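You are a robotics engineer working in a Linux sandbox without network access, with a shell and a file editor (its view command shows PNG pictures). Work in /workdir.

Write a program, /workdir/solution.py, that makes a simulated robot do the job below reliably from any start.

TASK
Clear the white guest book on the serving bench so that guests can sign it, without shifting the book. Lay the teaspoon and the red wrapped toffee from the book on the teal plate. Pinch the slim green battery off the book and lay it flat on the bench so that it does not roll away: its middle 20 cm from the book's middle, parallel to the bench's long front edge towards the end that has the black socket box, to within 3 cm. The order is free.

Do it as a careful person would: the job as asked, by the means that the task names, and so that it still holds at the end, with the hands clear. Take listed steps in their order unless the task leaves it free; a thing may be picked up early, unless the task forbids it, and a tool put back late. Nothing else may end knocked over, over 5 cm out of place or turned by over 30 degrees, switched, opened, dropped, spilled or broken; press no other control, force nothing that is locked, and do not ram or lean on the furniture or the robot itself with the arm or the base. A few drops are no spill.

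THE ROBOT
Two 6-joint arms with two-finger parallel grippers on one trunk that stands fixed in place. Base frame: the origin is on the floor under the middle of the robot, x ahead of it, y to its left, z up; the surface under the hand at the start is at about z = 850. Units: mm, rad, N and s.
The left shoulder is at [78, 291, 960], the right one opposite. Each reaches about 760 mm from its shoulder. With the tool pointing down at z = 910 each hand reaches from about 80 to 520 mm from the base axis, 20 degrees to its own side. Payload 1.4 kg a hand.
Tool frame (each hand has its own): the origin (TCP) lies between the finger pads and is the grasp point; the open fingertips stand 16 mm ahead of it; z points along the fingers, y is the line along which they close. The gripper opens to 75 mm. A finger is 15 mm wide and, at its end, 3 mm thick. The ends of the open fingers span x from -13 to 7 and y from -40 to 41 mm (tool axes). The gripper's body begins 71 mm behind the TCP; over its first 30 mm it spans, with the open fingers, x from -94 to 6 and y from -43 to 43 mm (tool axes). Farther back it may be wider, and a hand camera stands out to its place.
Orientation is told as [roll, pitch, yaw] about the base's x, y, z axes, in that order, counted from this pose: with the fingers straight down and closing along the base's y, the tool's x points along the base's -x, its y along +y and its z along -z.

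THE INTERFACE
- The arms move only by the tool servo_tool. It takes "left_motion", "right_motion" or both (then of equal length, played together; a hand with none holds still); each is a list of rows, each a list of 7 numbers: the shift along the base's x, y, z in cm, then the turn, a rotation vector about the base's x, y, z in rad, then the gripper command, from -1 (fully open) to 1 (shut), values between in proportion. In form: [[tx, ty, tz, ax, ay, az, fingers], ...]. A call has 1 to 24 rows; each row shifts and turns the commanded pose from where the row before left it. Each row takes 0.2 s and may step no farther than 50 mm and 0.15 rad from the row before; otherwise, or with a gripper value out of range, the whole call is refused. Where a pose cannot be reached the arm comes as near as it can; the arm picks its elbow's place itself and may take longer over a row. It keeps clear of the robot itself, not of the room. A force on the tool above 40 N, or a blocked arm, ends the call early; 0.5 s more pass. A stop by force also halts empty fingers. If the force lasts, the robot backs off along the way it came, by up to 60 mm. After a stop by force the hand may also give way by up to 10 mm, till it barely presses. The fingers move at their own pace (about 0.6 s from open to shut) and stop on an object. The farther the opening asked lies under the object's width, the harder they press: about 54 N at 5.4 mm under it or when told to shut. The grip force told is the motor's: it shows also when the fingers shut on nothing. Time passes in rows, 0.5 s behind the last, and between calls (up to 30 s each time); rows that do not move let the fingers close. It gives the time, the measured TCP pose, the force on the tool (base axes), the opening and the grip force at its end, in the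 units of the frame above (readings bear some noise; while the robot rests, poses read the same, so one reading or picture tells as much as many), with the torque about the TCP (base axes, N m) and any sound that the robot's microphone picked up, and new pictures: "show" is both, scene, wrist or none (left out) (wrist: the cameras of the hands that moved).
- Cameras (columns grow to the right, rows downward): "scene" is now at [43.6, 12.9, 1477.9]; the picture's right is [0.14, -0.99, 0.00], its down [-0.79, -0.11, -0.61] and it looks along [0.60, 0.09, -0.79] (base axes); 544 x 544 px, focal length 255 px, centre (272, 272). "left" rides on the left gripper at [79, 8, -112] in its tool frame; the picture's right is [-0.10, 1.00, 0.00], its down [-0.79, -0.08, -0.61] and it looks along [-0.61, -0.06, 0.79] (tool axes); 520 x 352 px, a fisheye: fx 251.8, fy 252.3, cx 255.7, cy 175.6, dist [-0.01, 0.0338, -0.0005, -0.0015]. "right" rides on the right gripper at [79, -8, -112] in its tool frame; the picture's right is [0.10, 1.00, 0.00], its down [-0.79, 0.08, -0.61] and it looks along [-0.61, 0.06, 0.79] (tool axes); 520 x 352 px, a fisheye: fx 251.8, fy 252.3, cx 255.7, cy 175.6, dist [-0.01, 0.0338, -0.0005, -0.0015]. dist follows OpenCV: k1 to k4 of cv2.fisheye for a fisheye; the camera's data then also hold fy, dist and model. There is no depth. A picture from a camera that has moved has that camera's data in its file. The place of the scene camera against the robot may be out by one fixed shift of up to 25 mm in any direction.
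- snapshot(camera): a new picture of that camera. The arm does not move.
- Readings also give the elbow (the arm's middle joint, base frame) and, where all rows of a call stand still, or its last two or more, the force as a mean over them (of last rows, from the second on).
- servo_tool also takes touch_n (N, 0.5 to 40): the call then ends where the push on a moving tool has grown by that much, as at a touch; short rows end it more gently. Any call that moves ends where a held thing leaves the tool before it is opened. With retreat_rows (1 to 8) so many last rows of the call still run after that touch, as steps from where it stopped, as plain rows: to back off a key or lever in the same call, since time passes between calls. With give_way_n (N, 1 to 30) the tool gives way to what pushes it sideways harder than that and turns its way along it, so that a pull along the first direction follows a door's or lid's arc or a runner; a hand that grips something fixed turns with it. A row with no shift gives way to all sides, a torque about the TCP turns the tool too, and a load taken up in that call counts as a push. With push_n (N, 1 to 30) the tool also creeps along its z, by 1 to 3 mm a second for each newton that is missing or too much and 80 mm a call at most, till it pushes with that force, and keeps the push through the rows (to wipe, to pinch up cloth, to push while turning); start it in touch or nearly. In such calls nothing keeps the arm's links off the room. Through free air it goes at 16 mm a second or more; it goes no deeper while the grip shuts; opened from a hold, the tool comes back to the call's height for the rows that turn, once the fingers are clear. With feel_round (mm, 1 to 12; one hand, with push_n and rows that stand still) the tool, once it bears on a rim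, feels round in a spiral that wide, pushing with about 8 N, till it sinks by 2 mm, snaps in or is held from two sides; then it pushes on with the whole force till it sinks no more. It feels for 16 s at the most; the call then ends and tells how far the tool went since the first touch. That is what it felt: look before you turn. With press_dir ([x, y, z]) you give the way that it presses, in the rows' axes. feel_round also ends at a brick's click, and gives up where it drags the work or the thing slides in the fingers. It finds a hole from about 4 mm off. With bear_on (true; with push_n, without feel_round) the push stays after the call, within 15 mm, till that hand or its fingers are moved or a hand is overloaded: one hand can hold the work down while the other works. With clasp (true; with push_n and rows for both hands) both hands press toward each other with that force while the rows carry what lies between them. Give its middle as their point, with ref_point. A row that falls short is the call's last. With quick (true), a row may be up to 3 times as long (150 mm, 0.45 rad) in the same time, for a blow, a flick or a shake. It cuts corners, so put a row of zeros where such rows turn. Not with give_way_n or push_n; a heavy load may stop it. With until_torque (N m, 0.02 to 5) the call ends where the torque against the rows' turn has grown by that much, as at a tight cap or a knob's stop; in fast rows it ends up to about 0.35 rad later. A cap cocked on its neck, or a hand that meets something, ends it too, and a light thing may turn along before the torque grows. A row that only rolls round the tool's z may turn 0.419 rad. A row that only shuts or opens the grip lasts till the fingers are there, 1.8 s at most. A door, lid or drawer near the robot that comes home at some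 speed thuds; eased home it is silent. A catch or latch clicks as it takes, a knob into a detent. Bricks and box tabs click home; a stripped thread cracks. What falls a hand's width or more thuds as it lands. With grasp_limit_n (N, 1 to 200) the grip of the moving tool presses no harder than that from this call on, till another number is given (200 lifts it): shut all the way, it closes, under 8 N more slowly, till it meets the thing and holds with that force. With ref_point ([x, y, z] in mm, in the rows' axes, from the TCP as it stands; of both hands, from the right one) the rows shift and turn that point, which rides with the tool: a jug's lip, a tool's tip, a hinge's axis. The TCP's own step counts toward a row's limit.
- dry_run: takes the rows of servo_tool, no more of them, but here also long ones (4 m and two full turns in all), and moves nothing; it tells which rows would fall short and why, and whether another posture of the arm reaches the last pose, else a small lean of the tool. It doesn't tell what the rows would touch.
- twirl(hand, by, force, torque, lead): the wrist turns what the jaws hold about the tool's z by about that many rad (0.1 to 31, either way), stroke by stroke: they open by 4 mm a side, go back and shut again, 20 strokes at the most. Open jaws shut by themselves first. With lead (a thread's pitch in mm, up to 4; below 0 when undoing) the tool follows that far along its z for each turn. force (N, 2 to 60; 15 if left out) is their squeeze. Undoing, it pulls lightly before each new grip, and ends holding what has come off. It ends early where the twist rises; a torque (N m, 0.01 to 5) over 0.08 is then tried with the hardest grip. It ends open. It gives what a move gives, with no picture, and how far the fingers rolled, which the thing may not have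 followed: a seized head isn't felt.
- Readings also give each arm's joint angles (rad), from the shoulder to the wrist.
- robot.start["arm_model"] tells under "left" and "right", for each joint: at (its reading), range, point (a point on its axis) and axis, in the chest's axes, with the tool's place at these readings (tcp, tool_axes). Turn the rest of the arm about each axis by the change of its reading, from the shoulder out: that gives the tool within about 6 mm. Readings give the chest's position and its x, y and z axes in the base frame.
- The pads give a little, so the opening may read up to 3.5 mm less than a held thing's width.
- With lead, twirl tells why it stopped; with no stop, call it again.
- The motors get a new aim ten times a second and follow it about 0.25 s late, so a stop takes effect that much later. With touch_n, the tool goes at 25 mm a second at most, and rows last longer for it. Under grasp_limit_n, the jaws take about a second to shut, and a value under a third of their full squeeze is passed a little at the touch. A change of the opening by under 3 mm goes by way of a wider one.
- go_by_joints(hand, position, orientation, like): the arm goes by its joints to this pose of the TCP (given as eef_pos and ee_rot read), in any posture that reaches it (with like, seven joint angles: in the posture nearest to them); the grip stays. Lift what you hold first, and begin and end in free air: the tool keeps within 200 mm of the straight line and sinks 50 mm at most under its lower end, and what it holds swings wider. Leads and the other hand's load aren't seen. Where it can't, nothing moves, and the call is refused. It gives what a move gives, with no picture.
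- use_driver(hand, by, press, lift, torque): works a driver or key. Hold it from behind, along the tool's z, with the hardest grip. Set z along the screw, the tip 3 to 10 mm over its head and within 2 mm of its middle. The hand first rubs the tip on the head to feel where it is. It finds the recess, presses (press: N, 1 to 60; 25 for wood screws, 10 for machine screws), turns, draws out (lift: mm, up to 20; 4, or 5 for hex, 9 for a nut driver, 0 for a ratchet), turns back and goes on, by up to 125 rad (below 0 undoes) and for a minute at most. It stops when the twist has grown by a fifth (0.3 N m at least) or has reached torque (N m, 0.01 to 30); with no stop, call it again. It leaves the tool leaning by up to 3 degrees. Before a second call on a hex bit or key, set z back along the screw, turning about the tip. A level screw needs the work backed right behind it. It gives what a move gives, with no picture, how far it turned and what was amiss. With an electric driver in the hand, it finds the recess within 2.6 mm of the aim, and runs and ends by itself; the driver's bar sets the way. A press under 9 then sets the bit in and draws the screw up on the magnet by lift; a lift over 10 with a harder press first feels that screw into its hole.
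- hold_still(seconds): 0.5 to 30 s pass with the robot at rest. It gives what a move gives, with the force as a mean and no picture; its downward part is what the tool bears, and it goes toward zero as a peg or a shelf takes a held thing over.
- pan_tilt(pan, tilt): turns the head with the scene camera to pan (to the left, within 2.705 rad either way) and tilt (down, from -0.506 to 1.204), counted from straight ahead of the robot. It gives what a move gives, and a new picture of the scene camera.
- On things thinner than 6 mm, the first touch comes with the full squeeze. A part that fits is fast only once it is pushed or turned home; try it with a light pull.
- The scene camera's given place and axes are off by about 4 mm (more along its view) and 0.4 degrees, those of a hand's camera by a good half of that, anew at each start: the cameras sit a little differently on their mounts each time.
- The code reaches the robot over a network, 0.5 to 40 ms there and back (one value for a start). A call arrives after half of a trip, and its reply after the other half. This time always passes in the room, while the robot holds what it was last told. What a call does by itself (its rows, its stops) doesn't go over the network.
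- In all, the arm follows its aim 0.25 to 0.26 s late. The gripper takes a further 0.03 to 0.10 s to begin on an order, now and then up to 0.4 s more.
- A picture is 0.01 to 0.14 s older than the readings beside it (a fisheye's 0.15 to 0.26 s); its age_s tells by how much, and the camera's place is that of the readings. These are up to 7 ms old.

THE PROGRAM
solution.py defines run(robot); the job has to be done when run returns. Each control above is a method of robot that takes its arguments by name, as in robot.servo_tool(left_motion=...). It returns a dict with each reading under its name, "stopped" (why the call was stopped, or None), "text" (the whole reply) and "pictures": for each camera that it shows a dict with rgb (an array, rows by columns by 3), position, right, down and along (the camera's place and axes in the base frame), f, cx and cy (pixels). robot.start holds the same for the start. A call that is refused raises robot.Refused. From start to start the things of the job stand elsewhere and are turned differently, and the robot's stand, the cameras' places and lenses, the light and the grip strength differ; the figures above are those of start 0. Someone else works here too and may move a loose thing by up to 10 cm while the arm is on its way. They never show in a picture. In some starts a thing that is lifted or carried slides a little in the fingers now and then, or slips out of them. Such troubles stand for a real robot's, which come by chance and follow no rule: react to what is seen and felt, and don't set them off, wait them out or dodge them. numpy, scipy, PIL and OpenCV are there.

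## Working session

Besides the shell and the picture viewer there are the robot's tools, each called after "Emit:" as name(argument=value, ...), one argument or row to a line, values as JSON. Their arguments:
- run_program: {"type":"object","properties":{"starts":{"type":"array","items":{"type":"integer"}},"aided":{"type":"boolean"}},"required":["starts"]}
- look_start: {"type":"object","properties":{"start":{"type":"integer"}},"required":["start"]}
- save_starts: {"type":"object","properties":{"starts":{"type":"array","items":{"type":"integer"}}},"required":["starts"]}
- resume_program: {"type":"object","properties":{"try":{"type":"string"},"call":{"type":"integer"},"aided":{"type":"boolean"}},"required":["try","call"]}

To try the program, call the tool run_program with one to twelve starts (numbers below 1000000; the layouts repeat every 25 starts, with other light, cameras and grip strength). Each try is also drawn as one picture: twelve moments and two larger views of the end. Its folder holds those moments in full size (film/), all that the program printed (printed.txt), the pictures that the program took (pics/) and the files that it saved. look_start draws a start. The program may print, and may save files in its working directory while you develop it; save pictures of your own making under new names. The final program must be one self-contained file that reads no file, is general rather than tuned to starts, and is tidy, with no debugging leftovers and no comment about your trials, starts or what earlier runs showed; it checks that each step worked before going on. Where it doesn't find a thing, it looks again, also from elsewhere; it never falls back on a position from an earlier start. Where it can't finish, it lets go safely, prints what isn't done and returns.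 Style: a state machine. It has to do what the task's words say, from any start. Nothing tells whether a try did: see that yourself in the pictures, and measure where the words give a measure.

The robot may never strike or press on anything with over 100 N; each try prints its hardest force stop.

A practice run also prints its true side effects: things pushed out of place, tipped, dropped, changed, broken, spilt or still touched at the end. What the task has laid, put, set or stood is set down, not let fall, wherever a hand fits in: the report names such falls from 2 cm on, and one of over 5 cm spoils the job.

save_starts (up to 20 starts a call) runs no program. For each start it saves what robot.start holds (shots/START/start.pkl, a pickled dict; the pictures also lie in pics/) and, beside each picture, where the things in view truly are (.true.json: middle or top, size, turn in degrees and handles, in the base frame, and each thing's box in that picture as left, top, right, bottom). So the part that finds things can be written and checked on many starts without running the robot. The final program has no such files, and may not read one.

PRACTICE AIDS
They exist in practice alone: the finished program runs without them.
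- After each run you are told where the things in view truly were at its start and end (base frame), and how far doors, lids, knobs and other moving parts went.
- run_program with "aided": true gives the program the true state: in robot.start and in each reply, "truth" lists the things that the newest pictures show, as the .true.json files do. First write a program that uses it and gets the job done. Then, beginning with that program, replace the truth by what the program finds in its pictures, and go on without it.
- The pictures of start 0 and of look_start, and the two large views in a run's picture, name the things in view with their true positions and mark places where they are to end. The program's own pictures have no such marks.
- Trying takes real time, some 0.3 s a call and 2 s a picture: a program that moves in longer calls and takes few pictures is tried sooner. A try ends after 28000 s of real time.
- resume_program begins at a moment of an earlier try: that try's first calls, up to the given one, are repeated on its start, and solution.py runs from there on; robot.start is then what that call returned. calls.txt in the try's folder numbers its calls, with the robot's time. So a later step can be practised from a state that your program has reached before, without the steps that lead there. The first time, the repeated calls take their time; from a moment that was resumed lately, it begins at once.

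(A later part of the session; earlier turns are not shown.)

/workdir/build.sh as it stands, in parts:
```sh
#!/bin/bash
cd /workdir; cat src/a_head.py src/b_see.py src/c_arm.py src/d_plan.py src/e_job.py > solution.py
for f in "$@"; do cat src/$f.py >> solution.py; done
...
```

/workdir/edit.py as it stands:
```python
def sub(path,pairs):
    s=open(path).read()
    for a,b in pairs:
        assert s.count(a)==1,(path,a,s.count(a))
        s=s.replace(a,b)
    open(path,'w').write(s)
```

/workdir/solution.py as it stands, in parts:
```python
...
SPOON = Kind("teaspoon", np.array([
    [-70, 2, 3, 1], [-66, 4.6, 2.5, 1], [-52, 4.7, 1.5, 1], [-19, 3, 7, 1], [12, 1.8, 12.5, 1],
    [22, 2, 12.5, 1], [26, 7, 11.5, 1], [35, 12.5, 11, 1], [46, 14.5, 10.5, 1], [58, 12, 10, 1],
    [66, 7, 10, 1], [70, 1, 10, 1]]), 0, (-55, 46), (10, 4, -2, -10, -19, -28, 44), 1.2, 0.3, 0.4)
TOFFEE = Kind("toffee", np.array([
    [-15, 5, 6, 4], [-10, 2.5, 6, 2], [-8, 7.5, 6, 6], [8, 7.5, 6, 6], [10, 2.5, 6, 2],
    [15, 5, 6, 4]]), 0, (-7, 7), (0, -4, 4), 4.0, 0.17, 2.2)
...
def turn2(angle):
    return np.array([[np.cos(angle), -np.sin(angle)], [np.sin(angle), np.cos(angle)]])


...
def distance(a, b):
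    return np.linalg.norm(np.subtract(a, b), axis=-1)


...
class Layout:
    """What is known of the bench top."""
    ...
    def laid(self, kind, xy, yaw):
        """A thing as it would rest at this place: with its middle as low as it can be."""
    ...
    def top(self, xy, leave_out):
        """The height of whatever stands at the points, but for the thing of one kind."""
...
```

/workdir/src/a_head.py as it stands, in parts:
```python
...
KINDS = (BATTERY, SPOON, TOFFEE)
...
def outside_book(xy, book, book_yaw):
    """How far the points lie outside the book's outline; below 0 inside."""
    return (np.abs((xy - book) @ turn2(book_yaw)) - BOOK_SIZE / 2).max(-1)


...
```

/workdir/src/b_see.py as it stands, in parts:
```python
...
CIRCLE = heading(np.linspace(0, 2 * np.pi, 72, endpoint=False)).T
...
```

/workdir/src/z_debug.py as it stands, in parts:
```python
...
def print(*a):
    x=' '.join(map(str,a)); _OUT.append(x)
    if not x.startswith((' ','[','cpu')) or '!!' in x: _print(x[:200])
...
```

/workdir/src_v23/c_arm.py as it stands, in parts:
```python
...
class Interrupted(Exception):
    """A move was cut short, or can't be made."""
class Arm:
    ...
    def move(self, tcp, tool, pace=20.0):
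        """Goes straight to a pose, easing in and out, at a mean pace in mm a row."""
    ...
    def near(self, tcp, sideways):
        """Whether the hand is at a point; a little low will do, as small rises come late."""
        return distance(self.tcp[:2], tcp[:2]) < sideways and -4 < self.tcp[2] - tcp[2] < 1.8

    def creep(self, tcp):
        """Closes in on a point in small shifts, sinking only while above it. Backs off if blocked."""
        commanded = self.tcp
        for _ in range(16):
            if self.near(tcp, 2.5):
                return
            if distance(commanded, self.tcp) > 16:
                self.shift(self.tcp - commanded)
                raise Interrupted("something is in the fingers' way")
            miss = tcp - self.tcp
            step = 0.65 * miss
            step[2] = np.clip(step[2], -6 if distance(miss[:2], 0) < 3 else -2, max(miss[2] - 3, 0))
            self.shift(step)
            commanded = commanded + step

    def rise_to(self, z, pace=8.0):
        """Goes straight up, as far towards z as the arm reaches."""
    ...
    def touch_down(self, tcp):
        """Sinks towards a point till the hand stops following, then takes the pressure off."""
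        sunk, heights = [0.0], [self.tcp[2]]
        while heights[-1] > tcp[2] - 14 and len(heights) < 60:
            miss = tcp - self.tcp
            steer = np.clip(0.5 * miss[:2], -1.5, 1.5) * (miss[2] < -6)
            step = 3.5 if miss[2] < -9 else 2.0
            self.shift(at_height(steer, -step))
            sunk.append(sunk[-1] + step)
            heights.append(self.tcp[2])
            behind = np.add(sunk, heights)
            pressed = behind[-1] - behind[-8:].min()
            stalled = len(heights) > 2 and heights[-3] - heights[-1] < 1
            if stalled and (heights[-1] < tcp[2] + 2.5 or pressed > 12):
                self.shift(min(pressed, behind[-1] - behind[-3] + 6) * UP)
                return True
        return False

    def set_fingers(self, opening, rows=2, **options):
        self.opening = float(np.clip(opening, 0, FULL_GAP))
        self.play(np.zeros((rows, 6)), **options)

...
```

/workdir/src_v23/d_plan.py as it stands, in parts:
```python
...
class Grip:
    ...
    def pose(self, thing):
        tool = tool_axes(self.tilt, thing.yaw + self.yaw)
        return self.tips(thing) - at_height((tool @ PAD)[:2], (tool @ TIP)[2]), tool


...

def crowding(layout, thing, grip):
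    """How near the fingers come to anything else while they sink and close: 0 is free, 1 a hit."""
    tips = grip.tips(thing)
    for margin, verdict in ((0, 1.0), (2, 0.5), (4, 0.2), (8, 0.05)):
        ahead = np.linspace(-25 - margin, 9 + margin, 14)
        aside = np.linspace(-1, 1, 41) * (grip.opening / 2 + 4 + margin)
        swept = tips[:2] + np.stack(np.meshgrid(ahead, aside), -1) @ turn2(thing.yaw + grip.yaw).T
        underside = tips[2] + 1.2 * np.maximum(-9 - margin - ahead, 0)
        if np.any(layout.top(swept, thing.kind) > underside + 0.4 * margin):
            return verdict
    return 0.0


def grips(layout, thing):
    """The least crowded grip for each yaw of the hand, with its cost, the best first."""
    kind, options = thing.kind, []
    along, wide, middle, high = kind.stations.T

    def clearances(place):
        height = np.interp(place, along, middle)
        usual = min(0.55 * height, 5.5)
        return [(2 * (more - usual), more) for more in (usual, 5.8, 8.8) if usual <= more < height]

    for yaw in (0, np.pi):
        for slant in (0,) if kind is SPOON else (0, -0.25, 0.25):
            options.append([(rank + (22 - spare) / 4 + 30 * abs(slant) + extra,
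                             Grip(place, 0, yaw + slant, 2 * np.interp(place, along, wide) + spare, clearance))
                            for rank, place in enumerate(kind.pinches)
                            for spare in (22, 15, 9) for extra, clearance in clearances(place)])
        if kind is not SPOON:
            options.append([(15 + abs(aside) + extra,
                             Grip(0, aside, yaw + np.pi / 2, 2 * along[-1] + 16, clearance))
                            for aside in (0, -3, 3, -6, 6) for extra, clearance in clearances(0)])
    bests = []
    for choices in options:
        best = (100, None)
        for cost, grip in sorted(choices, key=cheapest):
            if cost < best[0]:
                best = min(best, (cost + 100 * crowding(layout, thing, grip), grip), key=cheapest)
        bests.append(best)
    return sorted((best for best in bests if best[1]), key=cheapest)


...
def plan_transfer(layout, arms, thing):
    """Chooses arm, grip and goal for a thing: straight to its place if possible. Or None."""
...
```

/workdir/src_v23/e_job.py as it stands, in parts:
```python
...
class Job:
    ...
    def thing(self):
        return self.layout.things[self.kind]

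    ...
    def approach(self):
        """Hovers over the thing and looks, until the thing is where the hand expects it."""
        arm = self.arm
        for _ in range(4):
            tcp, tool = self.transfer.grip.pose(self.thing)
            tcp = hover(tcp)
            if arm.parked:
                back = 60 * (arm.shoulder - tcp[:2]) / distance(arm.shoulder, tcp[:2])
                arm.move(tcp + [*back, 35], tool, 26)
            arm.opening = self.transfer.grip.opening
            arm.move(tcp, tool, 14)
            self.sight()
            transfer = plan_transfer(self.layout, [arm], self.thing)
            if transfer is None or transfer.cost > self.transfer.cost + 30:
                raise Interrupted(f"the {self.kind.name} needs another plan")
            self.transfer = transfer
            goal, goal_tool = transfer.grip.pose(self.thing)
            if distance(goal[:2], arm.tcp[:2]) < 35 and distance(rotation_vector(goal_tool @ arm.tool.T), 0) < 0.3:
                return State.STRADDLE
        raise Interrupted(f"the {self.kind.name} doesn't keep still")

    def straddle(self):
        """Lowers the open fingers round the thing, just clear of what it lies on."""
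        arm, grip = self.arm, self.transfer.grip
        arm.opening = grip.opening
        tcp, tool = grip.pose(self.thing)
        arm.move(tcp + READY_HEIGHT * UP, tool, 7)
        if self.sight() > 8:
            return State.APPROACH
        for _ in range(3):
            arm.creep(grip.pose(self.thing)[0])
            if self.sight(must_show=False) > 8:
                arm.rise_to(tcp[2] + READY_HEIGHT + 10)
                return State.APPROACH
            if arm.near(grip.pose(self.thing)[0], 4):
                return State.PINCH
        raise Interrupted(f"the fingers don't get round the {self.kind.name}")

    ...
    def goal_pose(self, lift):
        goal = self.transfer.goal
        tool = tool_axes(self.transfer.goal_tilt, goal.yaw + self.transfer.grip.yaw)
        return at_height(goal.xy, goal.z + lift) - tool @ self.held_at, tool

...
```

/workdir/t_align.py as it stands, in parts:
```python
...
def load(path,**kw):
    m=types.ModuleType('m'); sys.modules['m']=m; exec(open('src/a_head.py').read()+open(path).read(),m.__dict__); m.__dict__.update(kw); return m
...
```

```bash
cd /workdir && python3 - <<'E'
from edit import sub
s=open('src/d_plan.py').read()
a=s.index('def crowding('); b=s.index('def grips(')
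s=s[:a]+'''def crowding(layout, thing, grip):
    """The cost of how near the fingers come to anything else; grazing it is the last resort."""
    tips = grip.tips(thing)
    for margin, cost in ((8, 0), (4, 5), (2, 20), (0, 50), (-1.5, 90), (-3, 130)):
        ahead = np.linspace(-25 - margin, 10 + margin, 19)
        aside = np.linspace(-1, 1, 41) * (grip.opening / 2 + 4 + margin)
        swept = tips[:2] + np.stack(np.meshgrid(ahead, aside), -1) @ turn2(thing.yaw + grip.yaw).T
        underside = np.maximum(1.2 * (-5 - margin - ahead), 0.45 * np.maximum(ahead - margin, 0))
        if np.all(layout.top(swept, thing.kind) <= tips[2] + underside + max(0.4 * margin, -margin)):
            return cost
    return np.inf


'''+s[b:]
open('src/d_plan.py','w').write(s)
sub('src/d_plan.py',[
('''        return [(2 * (more - usual), more) for more in (usual, 5.8, 8.8) if usual <= more < height]
''','''        return [(2 * (more - usual), more) for more in (usual, height - 3.5, height - 1.4) if more >= usual]
'''),
('for spare in (22, 15, 9) for','for spare in (22, 15, 9, 6) for'),
('best = (100, None)','best = (200, None)'),
('cost + 100 * crowding(','cost + crowding('),
])
sub('src/e_job.py',[('''            if transfer is None or transfer.cost > self.transfer.cost + 30:
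                raise''','''            if transfer is None or transfer.cost > self.transfer.cost + 30:
                transfer = plan_transfer(self.layout, self.arms, self.thing)
            if transfer is None or transfer.arm is not arm:
                raise''')])
E
./build.sh
cat > t_plan2.py <<'E'
import json,pickle,time,sys
from solution import *
class R: pass
for i in map(int,sys.argv[2:]):
    r=R(); r.start=pickle.load(open(f'shots/{i}/start.pkl','rb'))
    T={t['name']:t for c in ('scene','left','right') for t in json.load(open(f'shots/{i}/pics/000_{c}.true.json'))['things']}
    xy=lambda n: np.array(T[n]['centre'][:2])
    L=Layout(xy('guest book'),0,xy('side plate')); L.edge_yaw=0; L.edge_offset=T['serving bench left end']['top'][0]-140
    k=dict(s=SPOON,t=TOFFEE)[sys.argv[1]]; print(i,L.plate-L.book)
    for d in np.arange(95,L.plate[1]-L.book[1]-40,5):
        p=L.book+[(L.plate[0]-L.book[0])*(d-70)/(L.plate[1]-L.book[1]-70),d]
        t=L.laid(k,p,0.); L.things={k:t}; t0=time.time(); g=grips(L,t)
        print(f'  out {d-102.5:.0f} r {distance(p,L.plate):.0f} z {t.z:.0f} sl {t.slope:.2f}',[(round(c),x.along,round(np.degrees(x.yaw)),round(x.opening),round(x.clearance,1)) for c,x in g[:2]],f'{time.time()-t0:.1f}s')
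E
python3 t_plan2.py s 16 19 2>&1 | cut -c1-140
```

```text
1319 solution.py
16 [-27. 224.]
  out -8 r 131 z 861 sl 0.00 [(0, 10, 0, 26, 5.5), (0, 10, 180, 26, 5.5)] 0.0s
  out -2 r 126 z 861 sl 0.00 [(0, 10, 0, 26, 5.5), (0, 10, 180, 26, 5.5)] 0.0s
  out 2 r 121 z 850 sl 0.00 [(10, 10, 0, 13, np.float64(8.6)), (10, 10, 180, 13, np.float64(8.6))] 0.3s
  out 8 r 116 z 850 sl 0.00 [(18, 4, 0, 13, np.float64(9.7)), (18, 4, 180, 13, np.float64(9.7))] 0.5s
  out 12 r 111 z 850 sl 0.00 [(24, 10, 180, 10, 5.5), (34, 10, 0, 10, np.float64(10.7))] 0.4s
  out 18 r 106 z 850 sl 0.00 [(134, 10, 0, 10, 5.5), (134, 10, 180, 10, 5.5)] 0.5s
  out 22 r 101 z 860 sl -0.21 [(3, -10, 0, 27, np.float64(4.7)), (3, -10, 180, 27, np.float64(4.7))] 0.0s
  out 28 r 95 z 861 sl -0.16 [(3, -10, 0, 27, np.float64(4.7)), (3, -10, 180, 27, np.float64(4.7))] 0.0s
  out 32 r 90 z 864 sl -0.09 [(0, 10, 0, 26, 5.5), (0, 10, 180, 26, 5.5)] 0.0s
  out 38 r 85 z 868 sl -0.01 [(0, 10, 0, 26, 5.5), (0, 10, 180, 26, 5.5)] 0.0s
  out 42 r 80 z 869 sl 0.02 [(0, 10, 0, 26, 5.5), (0, 10, 180, 26, 5.5)] 0.0s
  out 48 r 75 z 868 sl 0.03 [(0, 10, 0, 26, 5.5), (0, 10, 180, 26, 5.5)] 0.0s
  out 52 r 70 z 866 sl 0.02 [(0, 10, 0, 26, 5.5), (0, 10, 180, 26, 5.5)] 0.0s
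  out 58 r 65 z 865 sl 0.02 [(0, 10, 0, 26, 5.5), (0, 10, 180, 26, 5.5)] 0.0s
  out 62 r 60 z 863 sl 0.02 [(0, 10, 0, 26, 5.5), (0, 10, 180, 26, 5.5)] 0.0s
  out 68 r 55 z 862 sl 0.01 [(0, 10, 0, 26, 5.5), (0, 10, 180, 26, 5.5)] 0.0s
  out 72 r 50 z 861 sl 0.01 [(0, 10, 0, 26, 5.5), (0, 10, 180, 26, 5.5)] 0.0s
  out 78 r 45 z 860 sl 0.01 [(0, 10, 0, 26, 5.5), (0, 10, 180, 26, 5.5)] 0.0s
19 [  8. 215.]
  out -8 r 120 z 861 sl 0.00 [(3, 10, 0, 13, 5.5), (3, 10, 180, 13, 5.5)] 0.0s
  out -2 r 115 z 861 sl 0.00 [(4, -2, 0, 27, np.float64(6.5)), (4, -2, 180, 27, np.float64(6.5))] 0.1s
  out 2 r 110 z 850 sl 0.00 [(103, 4, 0, 13, np.float64(9.7)), (103, 4, 180, 13, np.float64(9.7))] 0.5s
  out 8 r 105 z 850 sl 0.00 [(138, -19, 0, 12, np.float64(3.9)), (139, -28, 180, 13, np.float64(3.0))] 0.4s
  out 12 r 100 z 850 sl 0.00 [] 0.4s
  out 18 r 95 z 864 sl 0.03 [(0, 10, 0, 26, 5.5), (0, 10, 180, 26, 5.5)] 0.0s
  out 22 r 90 z 868 sl 0.04 [(0, 10, 0, 26, 5.5), (0, 10, 180, 26, 5.5)] 0.0s
  out 28 r 85 z 868 sl 0.01 [(0, 10, 0, 26, 5.5), (0, 10, 180, 26, 5.5)] 0.0s
  out 32 r 80 z 868 sl -0.02 [(0, 10, 0, 26, 5.5), (0, 10, 180, 26, 5.5)] 0.0s
  out 38 r 75 z 867 sl -0.04 [(0, 10, 0, 26, 5.5), (0, 10, 180, 26, 5.5)] 0.0s
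  out 42 r 70 z 866 sl -0.04 [(0, 10, 0, 26, 5.5), (0, 10, 180, 26, 5.5)] 0.0s
  out 48 r 65 z 865 sl -0.04 [(0, 10, 0, 26, 5.5), (0, 10, 180, 26, 5.5)] 0.0s
  out 52 r 60 z 863 sl -0.04 [(0, 10, 0, 26, 5.5), (0, 10, 180, 26, 5.5)] 0.0s
  out 58 r 55 z 862 sl -0.04 [(0, 10, 0, 26, 5.5), (0, 10, 180, 26, 5.5)] 0.0s
  out 62 r 50 z 861 sl -0.04 [(0, 10, 0, 26, 5.5), (0, 10, 180, 26, 5.5)] 0.0s
  out 68 r 45 z 860 sl -0.04 [(0, 10, 0, 26, 5.5), (0, 10, 180, 26, 5.5)] 0.0s
```

```bash
cd /workdir && python3 - <<'E'
from edit import sub
sub('src/c_arm.py',[('''        """Closes in on a point in small shifts, sinking only while above it. Backs off if blocked."""
''','''        """Closes in on a point in small shifts, sinking only while above it. False if it is blocked."""
'''),
('''            if self.near(tcp, 2.5):
                return
''','''            if self.near(tcp, 2.5):
                break
'''),
('''                raise Interrupted("something is in the fingers' way")
''','''                return False
'''),
('''            commanded = commanded + step
''','''            commanded = commanded + step
        return True
''')])
sub('src/e_job.py',[('''            arm.creep(grip.pose(self.thing)[0])
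''','''            tcp = grip.pose(self.thing)[0]
            if not arm.creep(tcp):
                if arm.tcp[2] > tcp[2] + 6:
                    break
                grip.clearance += arm.tcp[2] - tcp[2]
''')])
E
cat > src/x_drop2.py <<'E'


_carry=Job.carry; _DROPPED=[]; _choose=Job.choose
_WHAT=_WHAT if '_WHAT' in globals() else SPOON
def _only(self):
    for k in KINDS:
        if k is not _WHAT: self.attempts[k]=99
    return _choose(self)
Job.choose=_only
def _drop_carry(self):
    arm,L=self.arm,self.layout
    if _DROPPED: return _carry(self)
    _DROPPED.append(1)
    rng=np.random.default_rng(int(abs(self.robot.start['left_eef_pos'][0]*1000+self.robot.start['left_eef_pos'][1]*10))+7)
    goal,start=self.transfer.goal,arm.tcp+arm.tool@self.held_at
    line=np.linspace(start[:2],goal.xy,200); out=outside_book(line,L.book,L.book_yaw); r=distance(line,L.plate)
    ok=((out>-3)&(out<14)|(r<112))&(r>78)
    spot=line[rng.choice(np.flatnonzero(ok))]
    clear_z=L.top(line[:,None,None]+np.multiply.outer(np.linspace(0,self.kind.stations[-1,0]+15,8),CIRCLE[::4]),self.kind).max()+14
    arm.rise_to(arm.tcp[2]+clear_z-start[2],5)
    tcp,tool=self.goal_pose(clear_z-goal.z); arm.move(tcp+np.r_[spot-goal.xy,0],tool,13)
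    arm.set_fingers(arm.gap+10,4); arm.set_fingers(0,4)
    t=self.robot.truth[_N[self.kind.name]]; T=self.robot.truth
    _print('DROP',self.kind.name,'outside book',_f(outside_book(np.array(t['centre'][:2]),np.array(T['guest book']['centre'][:2]),0)),'from plate',_f(distance(t['centre'][:2],T['side plate']['centre'][:2])),t['centre'],t['yaw'],t['tilt'])
    raise Interrupted('test drop')
Job.carry=_drop_carry
E
./build.sh z_debug x_drop2
```

```text
1420 solution.py
```

Emit:
run_program(
  starts=[16,19,21,23,2,1,5,11],
  aided=true,
)

```text
start 16: the program ran to its end; ended at 123 s after 92 calls; force stops 0; side effects: teaspoon doesn't lie flat; picture: runs/024_start16/film.png
truly, at the start (base frame, mm): teaspoon middle [459.0, 104.0, 868.0], turned 0.0 degrees; side plate middle [432.0, 258.0, 860.0], turned 177.0 degrees; wrapped toffee middle [459.0, 49.0, 867.0], turned 0.0 degrees; aa battery middle [459.0, -26.0, 868.0], turned 0.0 degrees; serving bench left end top [460.0, 50.0, 850.0], turned 0.0 degrees; tea bag middle [625.0, -390.0, 853.0]; tea bag middle [615.0, -465.0, 853.0]; top serving bench drawer middle [607.0, -250.0, 660.0], slid to 0.0 (shut 0.0, open 638.0); guest book middle [459.0, 34.0, 855.0], turned 0.0 degrees; mug middle [680.0, -540.0, 897.0], turned -110.0 degrees; milk jug middle [780.0, -380.0, 900.0], turned -100.0 degrees; sugar bowl middle [800.0, -230.0, 878.0], turned 0.0 degrees; mug middle [660.0, -670.0, 897.0], turned -60.0 degrees; kitchen scale tare button middle [624.0, 340.0, 869.0], slid to -0.0 (shut 0.0, open 2.0)
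truly, at the end (base frame, mm): teaspoon middle [439.0, 260.0, 863.0], turned 1.0 degrees; side plate middle [432.0, 258.0, 860.0], turned 177.0 degrees; wrapped toffee middle [459.0, 49.0, 867.0], turned 0.0 degrees; aa battery middle [459.0, -28.0, 868.0], turned 0.0 degrees; serving bench left end top [460.0, 50.0, 850.0], turned 0.0 degrees; tea bag middle [615.0, -465.0, 853.0]; tea bag middle [625.0, -390.0, 853.0]; kitchen scale tare button middle [624.0, 340.0, 869.0], slid to -0.0 (shut 0.0, open 2.0); mug middle [680.0, -540.0, 897.0], turned -110.0 degrees; mug middle [660.0, -670.0, 897.0], turned -60.0 degrees; kitchen scale middle [710.0, 395.0, 859.0], turned -90.0 degrees
truly, parts that move: top serving bench drawer slides from 0 (shut) to 638 (open) mm: 0 at the start, 0 to 0 on the way, 0 at the end; kitchen scale tare button slides from 0 (shut) to 2 (open) mm: -0 at the start, -0 to -0 on the way, -0 at the end; white lantern door turns from 0 (shut) to 120 (open) degrees: 0 at the start, 0 to 0 on the way, 0 at the end; white lantern carry ring turns from 0 (shut) to 95 (open) degrees: 0 at the start, 0 to 0 on the way, 0 at the end
DROP teaspoon outside book 14.5 from plate 109.2 [454.0, 151.0, 857.0] 1.0 18
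carry: test drop
Not done: battery, toffee

start 19: the program ran to its end; ended at 46 s after 28 calls; force stops 0; side effects: teaspoon doesn't lie flat; teaspoon was let fall 3 cm into its place; picture: runs/024_start19/film.png
truly, at the start (base frame, mm): teaspoon middle [512.0, 95.0, 868.0], turned 0.0 degrees; side plate middle [520.0, 240.0, 860.0], turned 0.0 degrees; wrapped toffee middle [512.0, 40.0, 867.0], turned 0.0 degrees; aa battery middle [512.0, -35.0, 868.0], turned 0.0 degrees; serving bench left end top [510.0, 0.0, 850.0], turned 0.0 degrees; tea bag middle [675.0, -440.0, 853.0]; guest book middle [512.0, 25.0, 855.0], turned 0.0 degrees; tea bag middle [665.0, -515.0, 853.0]; top serving bench drawer middle [657.0, -300.0, 660.0], slid to 0.0 (shut 0.0, open 638.0); kitchen scale tare button middle [674.0, 290.0, 869.0], slid to -0.0 (shut 0.0, open 2.0); mug middle [730.0, -590.0, 897.0], turned -110.0 degrees
truly, at the end (base frame, mm): teaspoon middle [515.0, 138.0, 859.0], turned 1.0 degrees; side plate middle [520.0, 240.0, 860.0], turned 0.0 degrees; wrapped toffee middle [512.0, 40.0, 867.0], turned 0.0 degrees; aa battery middle [512.0, -37.0, 868.0], turned 0.0 degrees; serving bench left end top [510.0, 0.0, 850.0], turned 0.0 degrees; tea bag middle [665.0, -515.0, 853.0]; tea bag middle [675.0, -440.0, 853.0]; kitchen scale tare button middle [674.0, 290.0, 869.0], slid to -0.0 (shut 0.0, open 2.0)
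truly, parts that move: top serving bench drawer slides from 0 (shut) to 638 (open) mm: 0 at the start, 0 to 0 on the way, 0 at the end; kitchen scale tare button slides from 0 (shut) to 2 (open) mm: -0 at the start, -0 to -0 on the way, -0 at the end; white lantern door turns from 0 (shut) to 120 (open) degrees: 0 at the start, 0 to 0 on the way, 0 at the end; white lantern carry ring turns from 0 (shut) to 95 (open) degrees: 0 at the start, 0 to 0 on the way, 0 at the end
DROP teaspoon outside book 10.5 from plate 102.1 [515.0, 138.0, 859.0] 1.0 52
carry: test drop
Not done: battery, teaspoon, toffee

start 21: the program ran to its end; ended at 137 s after 95 calls; force stops 0; side effects: teaspoon doesn't lie flat; picture: runs/024_start21/film.png
truly, at the start (base frame, mm): teaspoon middle [564.0, 91.0, 868.0], turned 0.0 degrees; side plate middle [549.0, 260.0, 860.0], turned 73.0 degrees; wrapped toffee middle [564.0, 36.0, 867.0], turned 0.0 degrees; aa battery middle [564.0, -39.0, 868.0], turned 0.0 degrees; serving bench left end top [560.0, 0.0, 850.0], turned 0.0 degrees; guest book middle [564.0, 21.0, 855.0], turned 0.0 degrees
truly, at the end (base frame, mm): teaspoon middle [554.0, 260.0, 863.0], turned -1.0 degrees; side plate middle [549.0, 260.0, 860.0], turned 73.0 degrees; wrapped toffee middle [564.0, 36.0, 867.0], turned 0.0 degrees; aa battery middle [564.0, -37.0, 868.0], turned 0.0 degrees; serving bench left end top [560.0, 0.0, 850.0], turned 0.0 degrees
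truly, parts that move: white lantern door turns from 0 (shut) to 120 (open) degrees: 0 at the start, 0 to 0 on the way, 0 at the end; white lantern carry ring turns from 0 (shut) to 95 (open) degrees: 0 at the start, 0 to 0 on the way, 0 at the end; kitchen scale tare button slides from 0 (shut) to 2 (open) mm: -0 at the start, -0 to -0 on the way, -0 at the end; left serving bench door turns from 0 (shut) to 108 (open) degrees: 0 at the start, 0 to 0 on the way, 0 at the end
DROP teaspoon outside book 27.5 from plate 109.1 [554.0, 151.0, 857.0] -2.0 5
carry: test drop
Not done: battery, toffee

start 23: the program ran to its end; ended at 156 s after 107 calls; force stops 0; side effects: teaspoon doesn't lie flat; picture: runs/024_start23/film.png
truly, at the start (base frame, mm): teaspoon middle [455.0, -9.0, 868.0], turned 0.0 degrees; side plate middle [402.0, 209.0, 860.0], turned -178.0 degrees; wrapped toffee middle [455.0, -64.0, 867.0], turned 0.0 degrees; aa battery middle [455.0, -139.0, 868.0], turned 0.0 degrees; serving bench left end top [460.0, -50.0, 850.0], turned 0.0 degrees; guest book middle [455.0, -79.0, 855.0], turned 0.0 degrees; kitchen scale tare button middle [624.0, 240.0, 869.0], slid to -0.0 (shut 0.0, open 2.0); kitchen scale middle [710.0, 295.0, 859.0], turned -90.0 degrees
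truly, at the end (base frame, mm): teaspoon middle [410.0, 209.0, 864.0], turned -6.0 degrees; side plate middle [402.0, 209.0, 860.0], turned -178.0 degrees; wrapped toffee middle [455.0, -64.0, 867.0], turned 0.0 degrees; aa battery middle [455.0, -137.0, 868.0], turned 0.0 degrees; serving bench left end top [460.0, -50.0, 850.0], turned 0.0 degrees; tea bag middle [625.0, -490.0, 853.0]; tea bag middle [615.0, -565.0, 853.0]; kitchen scale tare button middle [624.0, 240.0, 869.0], slid to -0.0 (shut 0.0, open 2.0); guest book middle [455.0, -79.0, 855.0], turned 0.0 degrees; mug middle [680.0, -640.0, 897.0], turned -110.0 degrees
truly, parts that move: kitchen scale tare button slides from 0 (shut) to 2 (open) mm: -0 at the start, -0 to -0 on the way, -0 at the end; white lantern door turns from 0 (shut) to 120 (open) degrees: 0 at the start, 0 to 0 on the way, 0 at the end; white lantern carry ring turns from 0 (shut) to 95 (open) degrees: 0 at the start, 0 to 0 on the way, 0 at the end; top serving bench drawer slides from 0 (shut) to 638 (open) mm: 0 at the start, 0 to 0 on the way, 0 at the end; left serving bench door turns from 0 (shut) to 108 (open) degrees: 0 at the start, 0 to 0 on the way, 0 at the end
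   !! 52.9 ["left joints allow a turn about the tool's z of: [2.793, -1.222]", 'stopped in row 6 (left hand): the held thing left the tool; the commanded pose is now the measured one']
carry: stopped in row 6 (left hand): the held thing left the tool; the commanded pose is now the measured one
   !! 89.0 ["left joints allow a turn about the tool's z of: [2.793, -1.396]", 'stopped in row 10 (left hand): the held thing left the tool; the commanded pose is now the measured one']
carry: stopped in row 10 (left hand): the held thing left the tool; the commanded pose is now the measured one
Not done: battery, toffee

start 2: the program ran to its end; ended at 170 s after 105 calls; force stops 0; side effects: none; picture: runs/024_start2/film.png
truly, at the start (base frame, mm): teaspoon middle [532.0, 49.0, 868.0], turned 0.0 degrees; side plate middle [471.0, 235.0, 860.0], turned 165.0 degrees; wrapped toffee middle [532.0, -6.0, 867.0], turned 0.0 degrees; aa battery middle [532.0, -81.0, 868.0], turned 0.0 degrees; serving bench left end top [510.0, 0.0, 850.0], turned 0.0 degrees; kitchen scale tare button middle [674.0, 290.0, 869.0], slid to -0.0 (shut 0.0, open 2.0); guest book middle [532.0, -21.0, 855.0], turned 0.0 degrees; tea bag middle [675.0, -440.0, 853.0]; top serving bench drawer middle [657.0, -300.0, 660.0], slid to 0.0 (shut 0.0, open 638.0); tea bag middle [665.0, -515.0, 853.0]; kitchen scale middle [760.0, 345.0, 859.0], turned -90.0 degrees; white lantern door middle [802.0, 170.0, 942.0], turned to 0.0 degrees (shut 0.0, open 120.0); mug middle [730.0, -590.0, 897.0], turned -110.0 degrees; left serving bench door middle [391.0, 193.0, 450.0], turned to 0.0 degrees (shut 0.0, open 108.0)
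truly, at the end (base frame, mm): teaspoon middle [480.0, 233.0, 863.0], turned -13.0 degrees; side plate middle [471.0, 235.0, 860.0], turned 165.0 degrees; wrapped toffee middle [532.0, -6.0, 867.0], turned 0.0 degrees; aa battery middle [532.0, -83.0, 868.0], turned 0.0 degrees; serving bench left end top [510.0, 0.0, 850.0], turned 0.0 degrees; tea bag middle [665.0, -515.0, 853.0]; tea bag middle [675.0, -440.0, 853.0]; kitchen scale tare button middle [674.0, 290.0, 869.0], slid to -0.0 (shut 0.0, open 2.0)
truly, parts that move: kitchen scale tare button slides from 0 (shut) to 2 (open) mm: -0 at the start, -0 to -0 on the way, -0 at the end; top serving bench drawer slides from 0 (shut) to 638 (open) mm: 0 at the start, 0 to 0 on the way, 0 at the end; white lantern door turns from 0 (shut) to 120 (open) degrees: 0 at the start, 0 to 0 on the way, 0 at the end; left serving bench door turns from 0 (shut) to 108 (open) degrees: 0 at the start, 0 to 0 on the way, 0 at the end; white lantern carry ring turns from 0 (shut) to 95 (open) degrees: 0 at the start, 0 to 0 on the way, 0 at the end
DROP teaspoon outside book -3.5 from plate 164.2 [519.0, 78.0, 868.0] -2.0 0
carry: test drop
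approach: the teaspoon needs another plan
Not done: battery, toffee

start 1: the program ran to its end; ended at 232 s after 165 calls; force stops 0; side effects: teaspoon doesn't lie flat; teaspoon was let fall 4 cm into its place; picture: runs/024_start1/film.png
truly, at the start (base frame, mm): teaspoon middle [557.0, 4.0, 868.0], turned 0.0 degrees; side plate middle [540.0, 178.0, 860.0], turned -102.0 degrees; wrapped toffee middle [557.0, -51.0, 867.0], turned 0.0 degrees; aa battery middle [557.0, -126.0, 868.0], turned 0.0 degrees; serving bench left end top [560.0, -50.0, 850.0], turned 0.0 degrees; guest book middle [557.0, -66.0, 855.0], turned 0.0 degrees
truly, at the end (base frame, mm): teaspoon middle [553.0, 50.0, 857.0], turned 0.0 degrees; side plate middle [540.0, 178.0, 860.0], turned -102.0 degrees; wrapped toffee middle [559.0, -52.0, 867.0], turned -1.0 degrees; aa battery middle [559.0, -129.0, 868.0], turned -1.0 degrees; serving bench left end top [560.0, -50.0, 850.0], turned 0.0 degrees
truly, parts that move: white lantern door turns from 0 (shut) to 120 (open) degrees: 0 at the start, 0 to 0 on the way, 0 at the end; white lantern carry ring turns from 0 (shut) to 95 (open) degrees: 0 at the start, 0 to 0 on the way, 0 at the end; kitchen scale tare button slides from 0 (shut) to 2 (open) mm: -0 at the start, -0 to -0 on the way, -0 at the end; top serving bench drawer slides from 0 (shut) to 638 (open) mm: 0 at the start, 0 to 0 on the way, 0 at the end
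DROP teaspoon outside book 13.5 from plate 128.7 [553.0, 50.0, 857.0] 0.0 13
carry: test drop
straddle: the fingers don't get round the teaspoon
straddle: the fingers don't get round the teaspoon
straddle: the fingers don't get round the teaspoon
straddle: the fingers don't get round the teaspoon
straddle: the fingers don't get round the teaspoon
Not done: battery, teaspoon, toffee

start 5: the program ran to its end; ended at 182 s after 118 calls; force stops 0; side effects: none; picture: runs/024_start5/film.png
truly, at the start (base frame, mm): teaspoon middle [589.0, 25.0, 868.0], turned 0.0 degrees; side plate middle [540.0, 186.0, 860.0], turned 94.0 degrees; wrapped toffee middle [589.0, -30.0, 867.0], turned 0.0 degrees; aa battery middle [589.0, -105.0, 868.0], turned 0.0 degrees; serving bench left end top [560.0, -50.0, 850.0], turned 0.0 degrees; guest book middle [589.0, -45.0, 855.0], turned 0.0 degrees; kitchen scale tare button middle [724.0, 240.0, 869.0], slid to -0.0 (shut 0.0, open 2.0); tea bag middle [725.0, -490.0, 853.0]; top serving bench drawer middle [707.0, -350.0, 660.0], slid to 0.0 (shut 0.0, open 638.0); tea bag middle [715.0, -565.0, 853.0]; kitchen scale middle [810.0, 295.0, 859.0], turned -90.0 degrees
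truly, at the end (base frame, mm): teaspoon middle [558.0, 186.0, 865.0], turned -3.0 degrees; side plate middle [539.0, 188.0, 860.0], turned 96.0 degrees; wrapped toffee middle [589.0, -30.0, 867.0], turned 0.0 degrees; aa battery middle [589.0, -107.0, 868.0], turned 0.0 degrees; serving bench left end top [560.0, -50.0, 850.0], turned 0.0 degrees
truly, parts that move: kitchen scale tare button slides from 0 (shut) to 2 (open) mm: -0 at the start, -0 to -0 on the way, -0 at the end; top serving bench drawer slides from 0 (shut) to 638 (open) mm: 0 at the start, 0 to 0 on the way, 0 at the end; white lantern door turns from 0 (shut) to 120 (open) degrees: 0 at the start, 0 to 0 on the way, 0 at the end; white lantern carry ring turns from 0 (shut) to 95 (open) degrees: 0 at the start, 0 to 0 on the way, 0 at the end; left serving bench door turns from 0 (shut) to 108 (open) degrees: 0 at the start, 0 to 0 on the way, 0 at the end
DROP teaspoon outside book 40.5 from plate 93.0 [570.0, 98.0, 870.0] -4.0 19
carry: test drop
approach: the pose is out of reach
Not done: battery, toffee

start 11: the program ran to its end; ended at 138 s after 102 calls; force stops 0; side effects: teaspoon doesn't lie flat; picture: runs/024_start11/film.png
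truly, at the start (base frame, mm): teaspoon middle [536.0, 80.0, 868.0], turned 0.0 degrees; side plate middle [477.0, 250.0, 860.0], turned 11.0 degrees; wrapped toffee middle [536.0, 25.0, 867.0], turned 0.0 degrees; aa battery middle [536.0, -50.0, 868.0], turned 0.0 degrees; serving bench left end top [510.0, 0.0, 850.0], turned 0.0 degrees; guest book middle [536.0, 10.0, 855.0], turned 0.0 degrees
truly, at the end (base frame, mm): teaspoon middle [483.0, 256.0, 864.0], turned 16.0 degrees; side plate middle [477.0, 250.0, 860.0], turned 11.0 degrees; wrapped toffee middle [536.0, 25.0, 867.0], turned 0.0 degrees; aa battery middle [536.0, -48.0, 868.0], turned 0.0 degrees; serving bench left end top [510.0, 0.0, 850.0], turned 0.0 degrees; tea bag middle [665.0, -515.0, 853.0]; tea bag middle [675.0, -440.0, 853.0]; kitchen scale tare button middle [674.0, 290.0, 869.0], slid to -0.0 (shut 0.0, open 2.0)
truly, parts that move: white lantern door turns from 0 (shut) to 120 (open) degrees: 0 at the start, 0 to 0 on the way, 0 at the end; white lantern carry ring turns from 0 (shut) to 95 (open) degrees: 0 at the start, 0 to 0 on the way, 0 at the end; kitchen scale tare button slides from 0 (shut) to 2 (open) mm: -0 at the start, -0 to -0 on the way, -0 at the end; left serving bench door turns from 0 (shut) to 108 (open) degrees: 0 at the start, 0 to 0 on the way, 0 at the end
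DROP teaspoon outside book 28.5 from plate 113.6 [509.0, 141.0, 857.0] 16.0 18
carry: test drop
Not done: battery, toffee
```

```bash
cd /workdir && grep -v -e move runs/024_start1/trace.txt | cut -c1-150 | sed -n '/test drop/,$p' | head -64; echo; grep -v -e shift -e move runs/024_start19/trace.txt | cut -c1-200 | tail -5; grep -v -e shift -e move runs/024_start2/trace.txt | cut -c1-150 | sed -n '/test drop/,$p' | head -24
```

```text
carry: test drop
[35.1 #20] RECOVER
      fingers 25.8 gap 26.1 0.0 [546.3, 31.3, 907.8]
[36.5 #21] SURVEY
    survey book [549.4, -77.9] edge 0.5 137.7 tea [552.5, 50.1] 1.3 z850 s0.00 (true [553.0, 50.0, 857.0] 0 tilt 13) | tof [557.0, -50.9] -0.8 z861 s0
[44.3 #25] CHOOSE
    plan teaspoon left along 10 aside 0 yaw 0.0 open 25.8 clear 8.6 tilt [33.0, 33.0] goal [537.2, 167.2] 1.3 cost 13.2
[44.3 #25] APPROACH
    look 29 [-10.1, -17.5, 8.1] [0.4, -3.0, 0.4] plate [-18.9, 244.0] 59 39 off 0  
    sight tea [550.0, 50.3] 1.5 z850 s0.79 (true [553.0, 50.0, 857.0] 0 tilt 13) | tof [557.5, -50.9] -1.7 z861 s0.78 (true [557.0, -51.0, 867.0] 0 ti
    plan teaspoon left along 10 aside 0 yaw 0.0 open 25.8 clear 8.6 tilt [29.0, 29.0] goal [536.5, 166.2] 1.5 cost 11.4
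[53.6 #29] STRADDLE
    look 31 [-11.2, -19.8, 6.8] [0.5, -3.2, 0.0] plate [-19.7, 243.8] 62 41 off 0  
    sight tea [550.5, 50.5] 2.0 z850 s0.82 (true [553.0, 50.0, 857.0] 0 tilt 13) | tof [557.0, -50.9] -1.7 z861 s0.74 (true [557.0, -51.0, 867.0] 0 ti
        shift [1.5, 0.9, -6.0] [548.8, 38.0, 898.2]
        shift [-0.3, 0.5, -6.0] [548.5, 38.4, 891.3]
        shift [-0.1, 0.2, -6.0] [547.8, 38.4, 883.8]
        shift [0.4, 0.2, -4.6] [548.4, 39.1, 880.3]
        shift [-0.0, -0.2, -2.3] [548.1, 38.7, 879.3]
        shift [0.2, 0.0, -1.7] [548.4, 38.6, 879.1]
        shift [-0.0, 0.1, -1.6] [549.3, 38.3, 879.0]
        shift [-0.6, 0.3, -1.5] [549.3, 38.3, 879.1]
        shift [-0.6, 0.3, -1.6] [549.2, 38.4, 878.9]
        shift [-0.6, 0.2, -1.4] [549.2, 38.4, 878.7]
        shift [-0.6, 0.2, -1.3] [549.2, 38.4, 878.6]
        shift [-0.6, 0.2, -1.2] [549.2, 38.5, 878.5]
        shift [-0.6, 0.2, -1.2] [549.0, 38.8, 878.2]
      creep True err [0.7, 0.0, 1.5]
    look 45 [-10.6, -20.1, 7.8] [0.5, -3.4, 0.3] plate [-20.6, 243.7] 53 40 off 0  
    sight tea [549.5, 50.3] 2.2 z850 s0.79 (true [553.0, 50.0, 857.0] 0 tilt 13) | tof [556.5, -50.1] -2.7 z861 s0.74 (true [557.0, -51.0, 867.0] 0 ti
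        shift [-1.5, 0.1, -1.6] [549.5, 38.2, 879.2]
        shift [-1.4, 0.3, -1.6] [549.5, 38.6, 879.0]
        shift [-1.4, 0.0, -1.5] [549.1, 37.7, 878.7]
        shift [-1.1, 0.6, -1.3] [549.0, 37.7, 878.4]
      creep True err [1.6, -0.9, 1.7]
    look 50 [-10.4, -19.2, 8.1] [0.5, -3.3, 0.6] plate [-21.1, 243.8] 50 40 off 3  
    sight tea [549.2, 50.3] 2.2 z850 s0.77 (true [553.0, 50.0, 857.0] 0 tilt 13) | tof [556.3, -50.0] -4.4 z861 s0.73 (true [557.0, -51.0, 867.0] 0 ti
        shift [-1.5, -0.1, -1.4] [549.1, 38.5, 878.7]
        shift [-1.3, 0.1, -1.4] [548.9, 38.4, 878.3]
      creep True err [1.9, -0.2, 1.7]
    look 53 [-10.0, -18.6, 8.5] [0.3, -3.3, 0.5] plate [-21.1, 244.0] 44 39 off 9  
    sight tea [549.0, 50.3] 1.8 z850 s0.77 (true [553.0, 50.0, 857.0] 0 tilt 13) | tof [556.0, -50.0] -3.4 z861 s0.74 (true [558.0, -51.0, 867.0] 0 ti
straddle: the fingers don't get round the teaspoon
[76.2 #53] RECOVER
[76.2 #53] SURVEY
    survey book [549.6, -78.0] edge 0.5 138.7 tea [552.5, 50.1] 1.3 z850 s0.00 (true [553.0, 50.0, 857.0] 0 tilt 13) | tof [558.0, -50.9] -0.8 z861 s0
[85.8 #57] CHOOSE
    plan teaspoon left along 10 aside 0 yaw 0.0 open 25.8 clear 8.6 tilt [33.0, 33.0] goal [536.9, 167.3] 1.3 cost 13.2
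[85.8 #57] APPROACH
    look 61 [-10.5, -17.8, 7.5] [0.4, -3.1, 0.4] plate [-19.9, 244.2] 64 40 off 0  
    sight tea [550.0, 50.5] 1.3 z850 s0.79 (true [553.0, 50.0, 857.0] 0 tilt 13) | tof [558.0, -50.9] -1.7 z861 s0.75 (true [558.0, -51.0, 867.0] 0 ti
    plan teaspoon left along 10 aside 0 yaw 0.0 open 25.8 clear 8.6 tilt [29.0, 29.0] goal [535.8, 166.3] 1.3 cost 11.4
[94.8 #61] STRADDLE
    look 63 [-11.3, -19.4, 6.9] [0.5, -3.2, 0.0] plate [-20.0, 244.2] 63 41 off 0  
    sight tea [550.7, 50.8] 2.0 z850 s0.82 (true [553.0, 50.0, 857.0] 0 tilt 13) | tof [558.0, -50.9] -1.7 z861 s0.74 (true [558.0, -51.0, 867.0] 0 ti
        shift [1.6, 1.0, -6.0] [548.1, 37.8, 899.4]
        shift [-0.2, 0.8, -6.0] [546.9, 38.9, 890.1]
        shift [0.6, 0.1, -6.0] [548.5, 38.1, 886.8]
        shift [-0.5, 0.6, -6.0] [548.2, 38.5, 879.6]
        shift [-0.3, 0.3, -1.9] [548.1, 38.6, 879.5]
        shift [-0.2, 0.3, -1.8] [548.1, 38.6, 879.4]
        shift [-0.2, 0.3, -1.8] [548.1, 38.6, 879.2]
        shift [-0.2, 0.3, -1.6] [548.2, 38.7, 879.1]
        shift [-0.3, 0.2, -1.6] [548.0, 38.6, 878.9]

    survey book [505.6, 18.9] edge 0.5 141.9 tea [518.8, 137.5] -3.1 z850 s0.00 (true [515.0, 138.0, 859.0] 1 tilt 52) | tof [510.3, 40.7] 179.1 z861 s0.00 (true [512.0, 40.0, 867.0] 0 tilt 0) | bat [
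[45.9 #28] CHOOSE
[45.9 #28] FINISH
Not done: battery, teaspoon, toffee
cpu 7.4
carry: test drop
[39.1 #23] RECOVER
      fingers 25.8 gap 25.9 0.1 [526.2, 90.4, 904.8]
[40.4 #24] SURVEY
    survey book [537.4, -14.6] edge 0.5 162.1 tea [627.4, -453.5] 37.5 z850 s0.00 (true [519.0, 78.0, 868.0] -2 tilt 0) | tof [532.5, -5.3] 7.6 z861 s
[50.2 #29] CHOOSE
    plan teaspoon right along 10 aside 0 yaw 0.0 open 25.8 clear 5.5 tilt [50.0, 50.0] goal [500.0, 40.0] 52.6 cost 88.7
[50.2 #29] APPROACH
    look 32 [2.0, 1.6, 3.4] [0.7, 0.3, -0.6] plate [-60.0, 252.6] 64 47 off 10  
    sight tea [689.5, -413.4] -130.8 z850 s0.36 (true [519.0, 78.0, 868.0] -2 tilt 0) | tof [532.5, -5.3] 7.6 z861 s0.00 (true [532.0, -6.0, 867.0] 0 
approach: the teaspoon needs another plan
[58.5 #32] RECOVER
[58.5 #32] SURVEY
    survey book [537.6, -14.9] edge 0.5 162.2 tof [532.3, -4.7] -2.3 z861 s0.00 (true [532.0, -6.0, 867.0] 0 tilt 0) | bat [534.2, -80.2] 0.2 z861 s0.
[77.0 #39] SEARCH
    look 41 [5.0, 4.4, 0.6] [-0.6, 0.6, -0.0] plate [-63.6, 255.9] 65 72 off 13  
[91.4 #43] CHOOSE
    plan teaspoon left along 10 aside 0 yaw 0.0 open 25.8 clear 8.6 tilt [25.0, 25.0] goal [479.9, 240.7] -3.1 cost 8.9
[91.4 #43] APPROACH
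    look 46 [5.1, 9.8, 4.7] [0.4, -0.7, 0.4] plate [-61.1, 264.1] 52 25 off 16  
    sight tea [527.6, 84.9] -4.5 z852 s0.56 (true [519.0, 78.0, 868.0] -2 tilt 0) | tof [533.1, -1.2] 0.6 z861 s0.82 (true [532.0, -6.0, 867.0] 0 tilt
    plan teaspoon left along 10 aside 0 yaw 0.0 open 25.8 clear 5.5 tilt [25.0, 25.0] goal [482.4, 248.7] -4.5 cost 2.7
[97.5 #46] STRADDLE
    look 48 [4.6, 13.1, 5.5] [0.6, -0.2, 1.4] plate [-62.0, 266.1] 52 25 off 15  
```

```bash
cd /workdir && grep -v -e shift runs/024_start5/trace.txt | cut -c1-150 | sed -n '/test drop/,$p' | grep -B12 -A12 'out of reach'; cat runs/023_start107/calls.txt | cut -c1-100 | sed -n 1,5p
```

```text
    look 52 [-2.7, 12.4, 5.1] [2.0, -3.1, -0.4] plate [-50.1, 230.7] 76 37 off 0  
    sight tea [567.0, 97.7] -3.8 z860 s0.44 (true [570.0, 98.0, 870.0] -4 tilt 19) | tof [589.0, -30.0] -1.9 z861 s0.77 (true [589.0, -30.0, 867.0] 0 
    plan teaspoon left along 4 aside 0 yaw 0.0 open 26.2 clear 7.6 tilt [29.0, 29.0] goal [543.5, 200.6] -3.8 cost 8.8
[90.0 #52] STRADDLE
      move [565.0, 113.0, 907.0] err [0.2, -0.1, 0.3] [0.3, 0.0, -0.2] elbow 0.83
    look 54 [-2.8, 12.2, 4.9] [2.0, -3.1, -0.5] plate [-50.2, 230.7] 72 36 off 0  
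    sight tea [569.5, 100.8] 0.8 z860 s0.44 (true [570.0, 98.0, 870.0] -4 tilt 19) | tof [589.0, -29.7] -2.1 z861 s0.76 (true [589.0, -30.0, 867.0] 0 
      creep True err [-0.8, 0.6, 0.2]
    look 60 [-3.5, 9.7, 5.1] [2.0, -3.1, -0.7] plate [-49.9, 230.6] 55 33 off 10  
    sight tea [579.3, 106.4] -174.0 z864 s0.31 (true [570.0, 98.0, 870.0] -4 tilt 19) | tof [589.0, -29.7] -2.1 z861 s0.76 (true [589.0, -30.0, 867.0]
      move [566.0, 114.0, 917.0] err [1.5, 0.3, 0.9] [-0.1, -0.2, 0.1] elbow 0.79
[103.5 #61] APPROACH
approach: the pose is out of reach
[103.5 #61] RECOVER
[103.5 #61] SURVEY
      move [568.0, 114.0, 936.0] err [-0.5, 0.1, 1.9] [0.1, -0.0, -0.1] elbow 0.66
      move [501.0, 139.0, 971.0] err [1.9, -0.5, 0.6] [-0.2, -0.4, -0.2] elbow 1.19
      move [290.0, 450.0, 1010.0] err [-0.2, -1.0, -0.5] [-0.2, 0.3, 0.0] elbow 1.66
    survey book [587.6, -29.8] edge 0.5 168.3 tea [564.3, 99.2] -7.2 z860 s0.00 (true [570.0, 98.0, 870.0] -4 tilt 19) | tof [589.0, -29.9] 2.5 z861 s
[110.8 #65] CHOOSE
    plan teaspoon left along 4 aside 0 yaw 0.0 open 26.2 clear 7.6 tilt [25.0, 25.0] goal [544.6, 199.9] -7.2 cost 6.8
[110.8 #65] APPROACH
      move [507.0, 135.0, 956.0] err [0.6, -0.2, 0.5] [0.2, 0.1, 0.3] elbow 1.06
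      move [563.0, 114.0, 921.0] err [-0.8, 0.4, 4.6] [-0.1, -0.2, -0.1] elbow 0.54
    look 69 [-3.8, 10.5, 4.6] [1.9, -3.1, -0.8] plate [-50.2, 230.7] 81 37 off 0  
1 3.2 s servo_tool
2 6.5 s servo_tool
3 7.7 s pan_tilt
4 13.7 s servo_tool
5 15.2 s servo_tool
```

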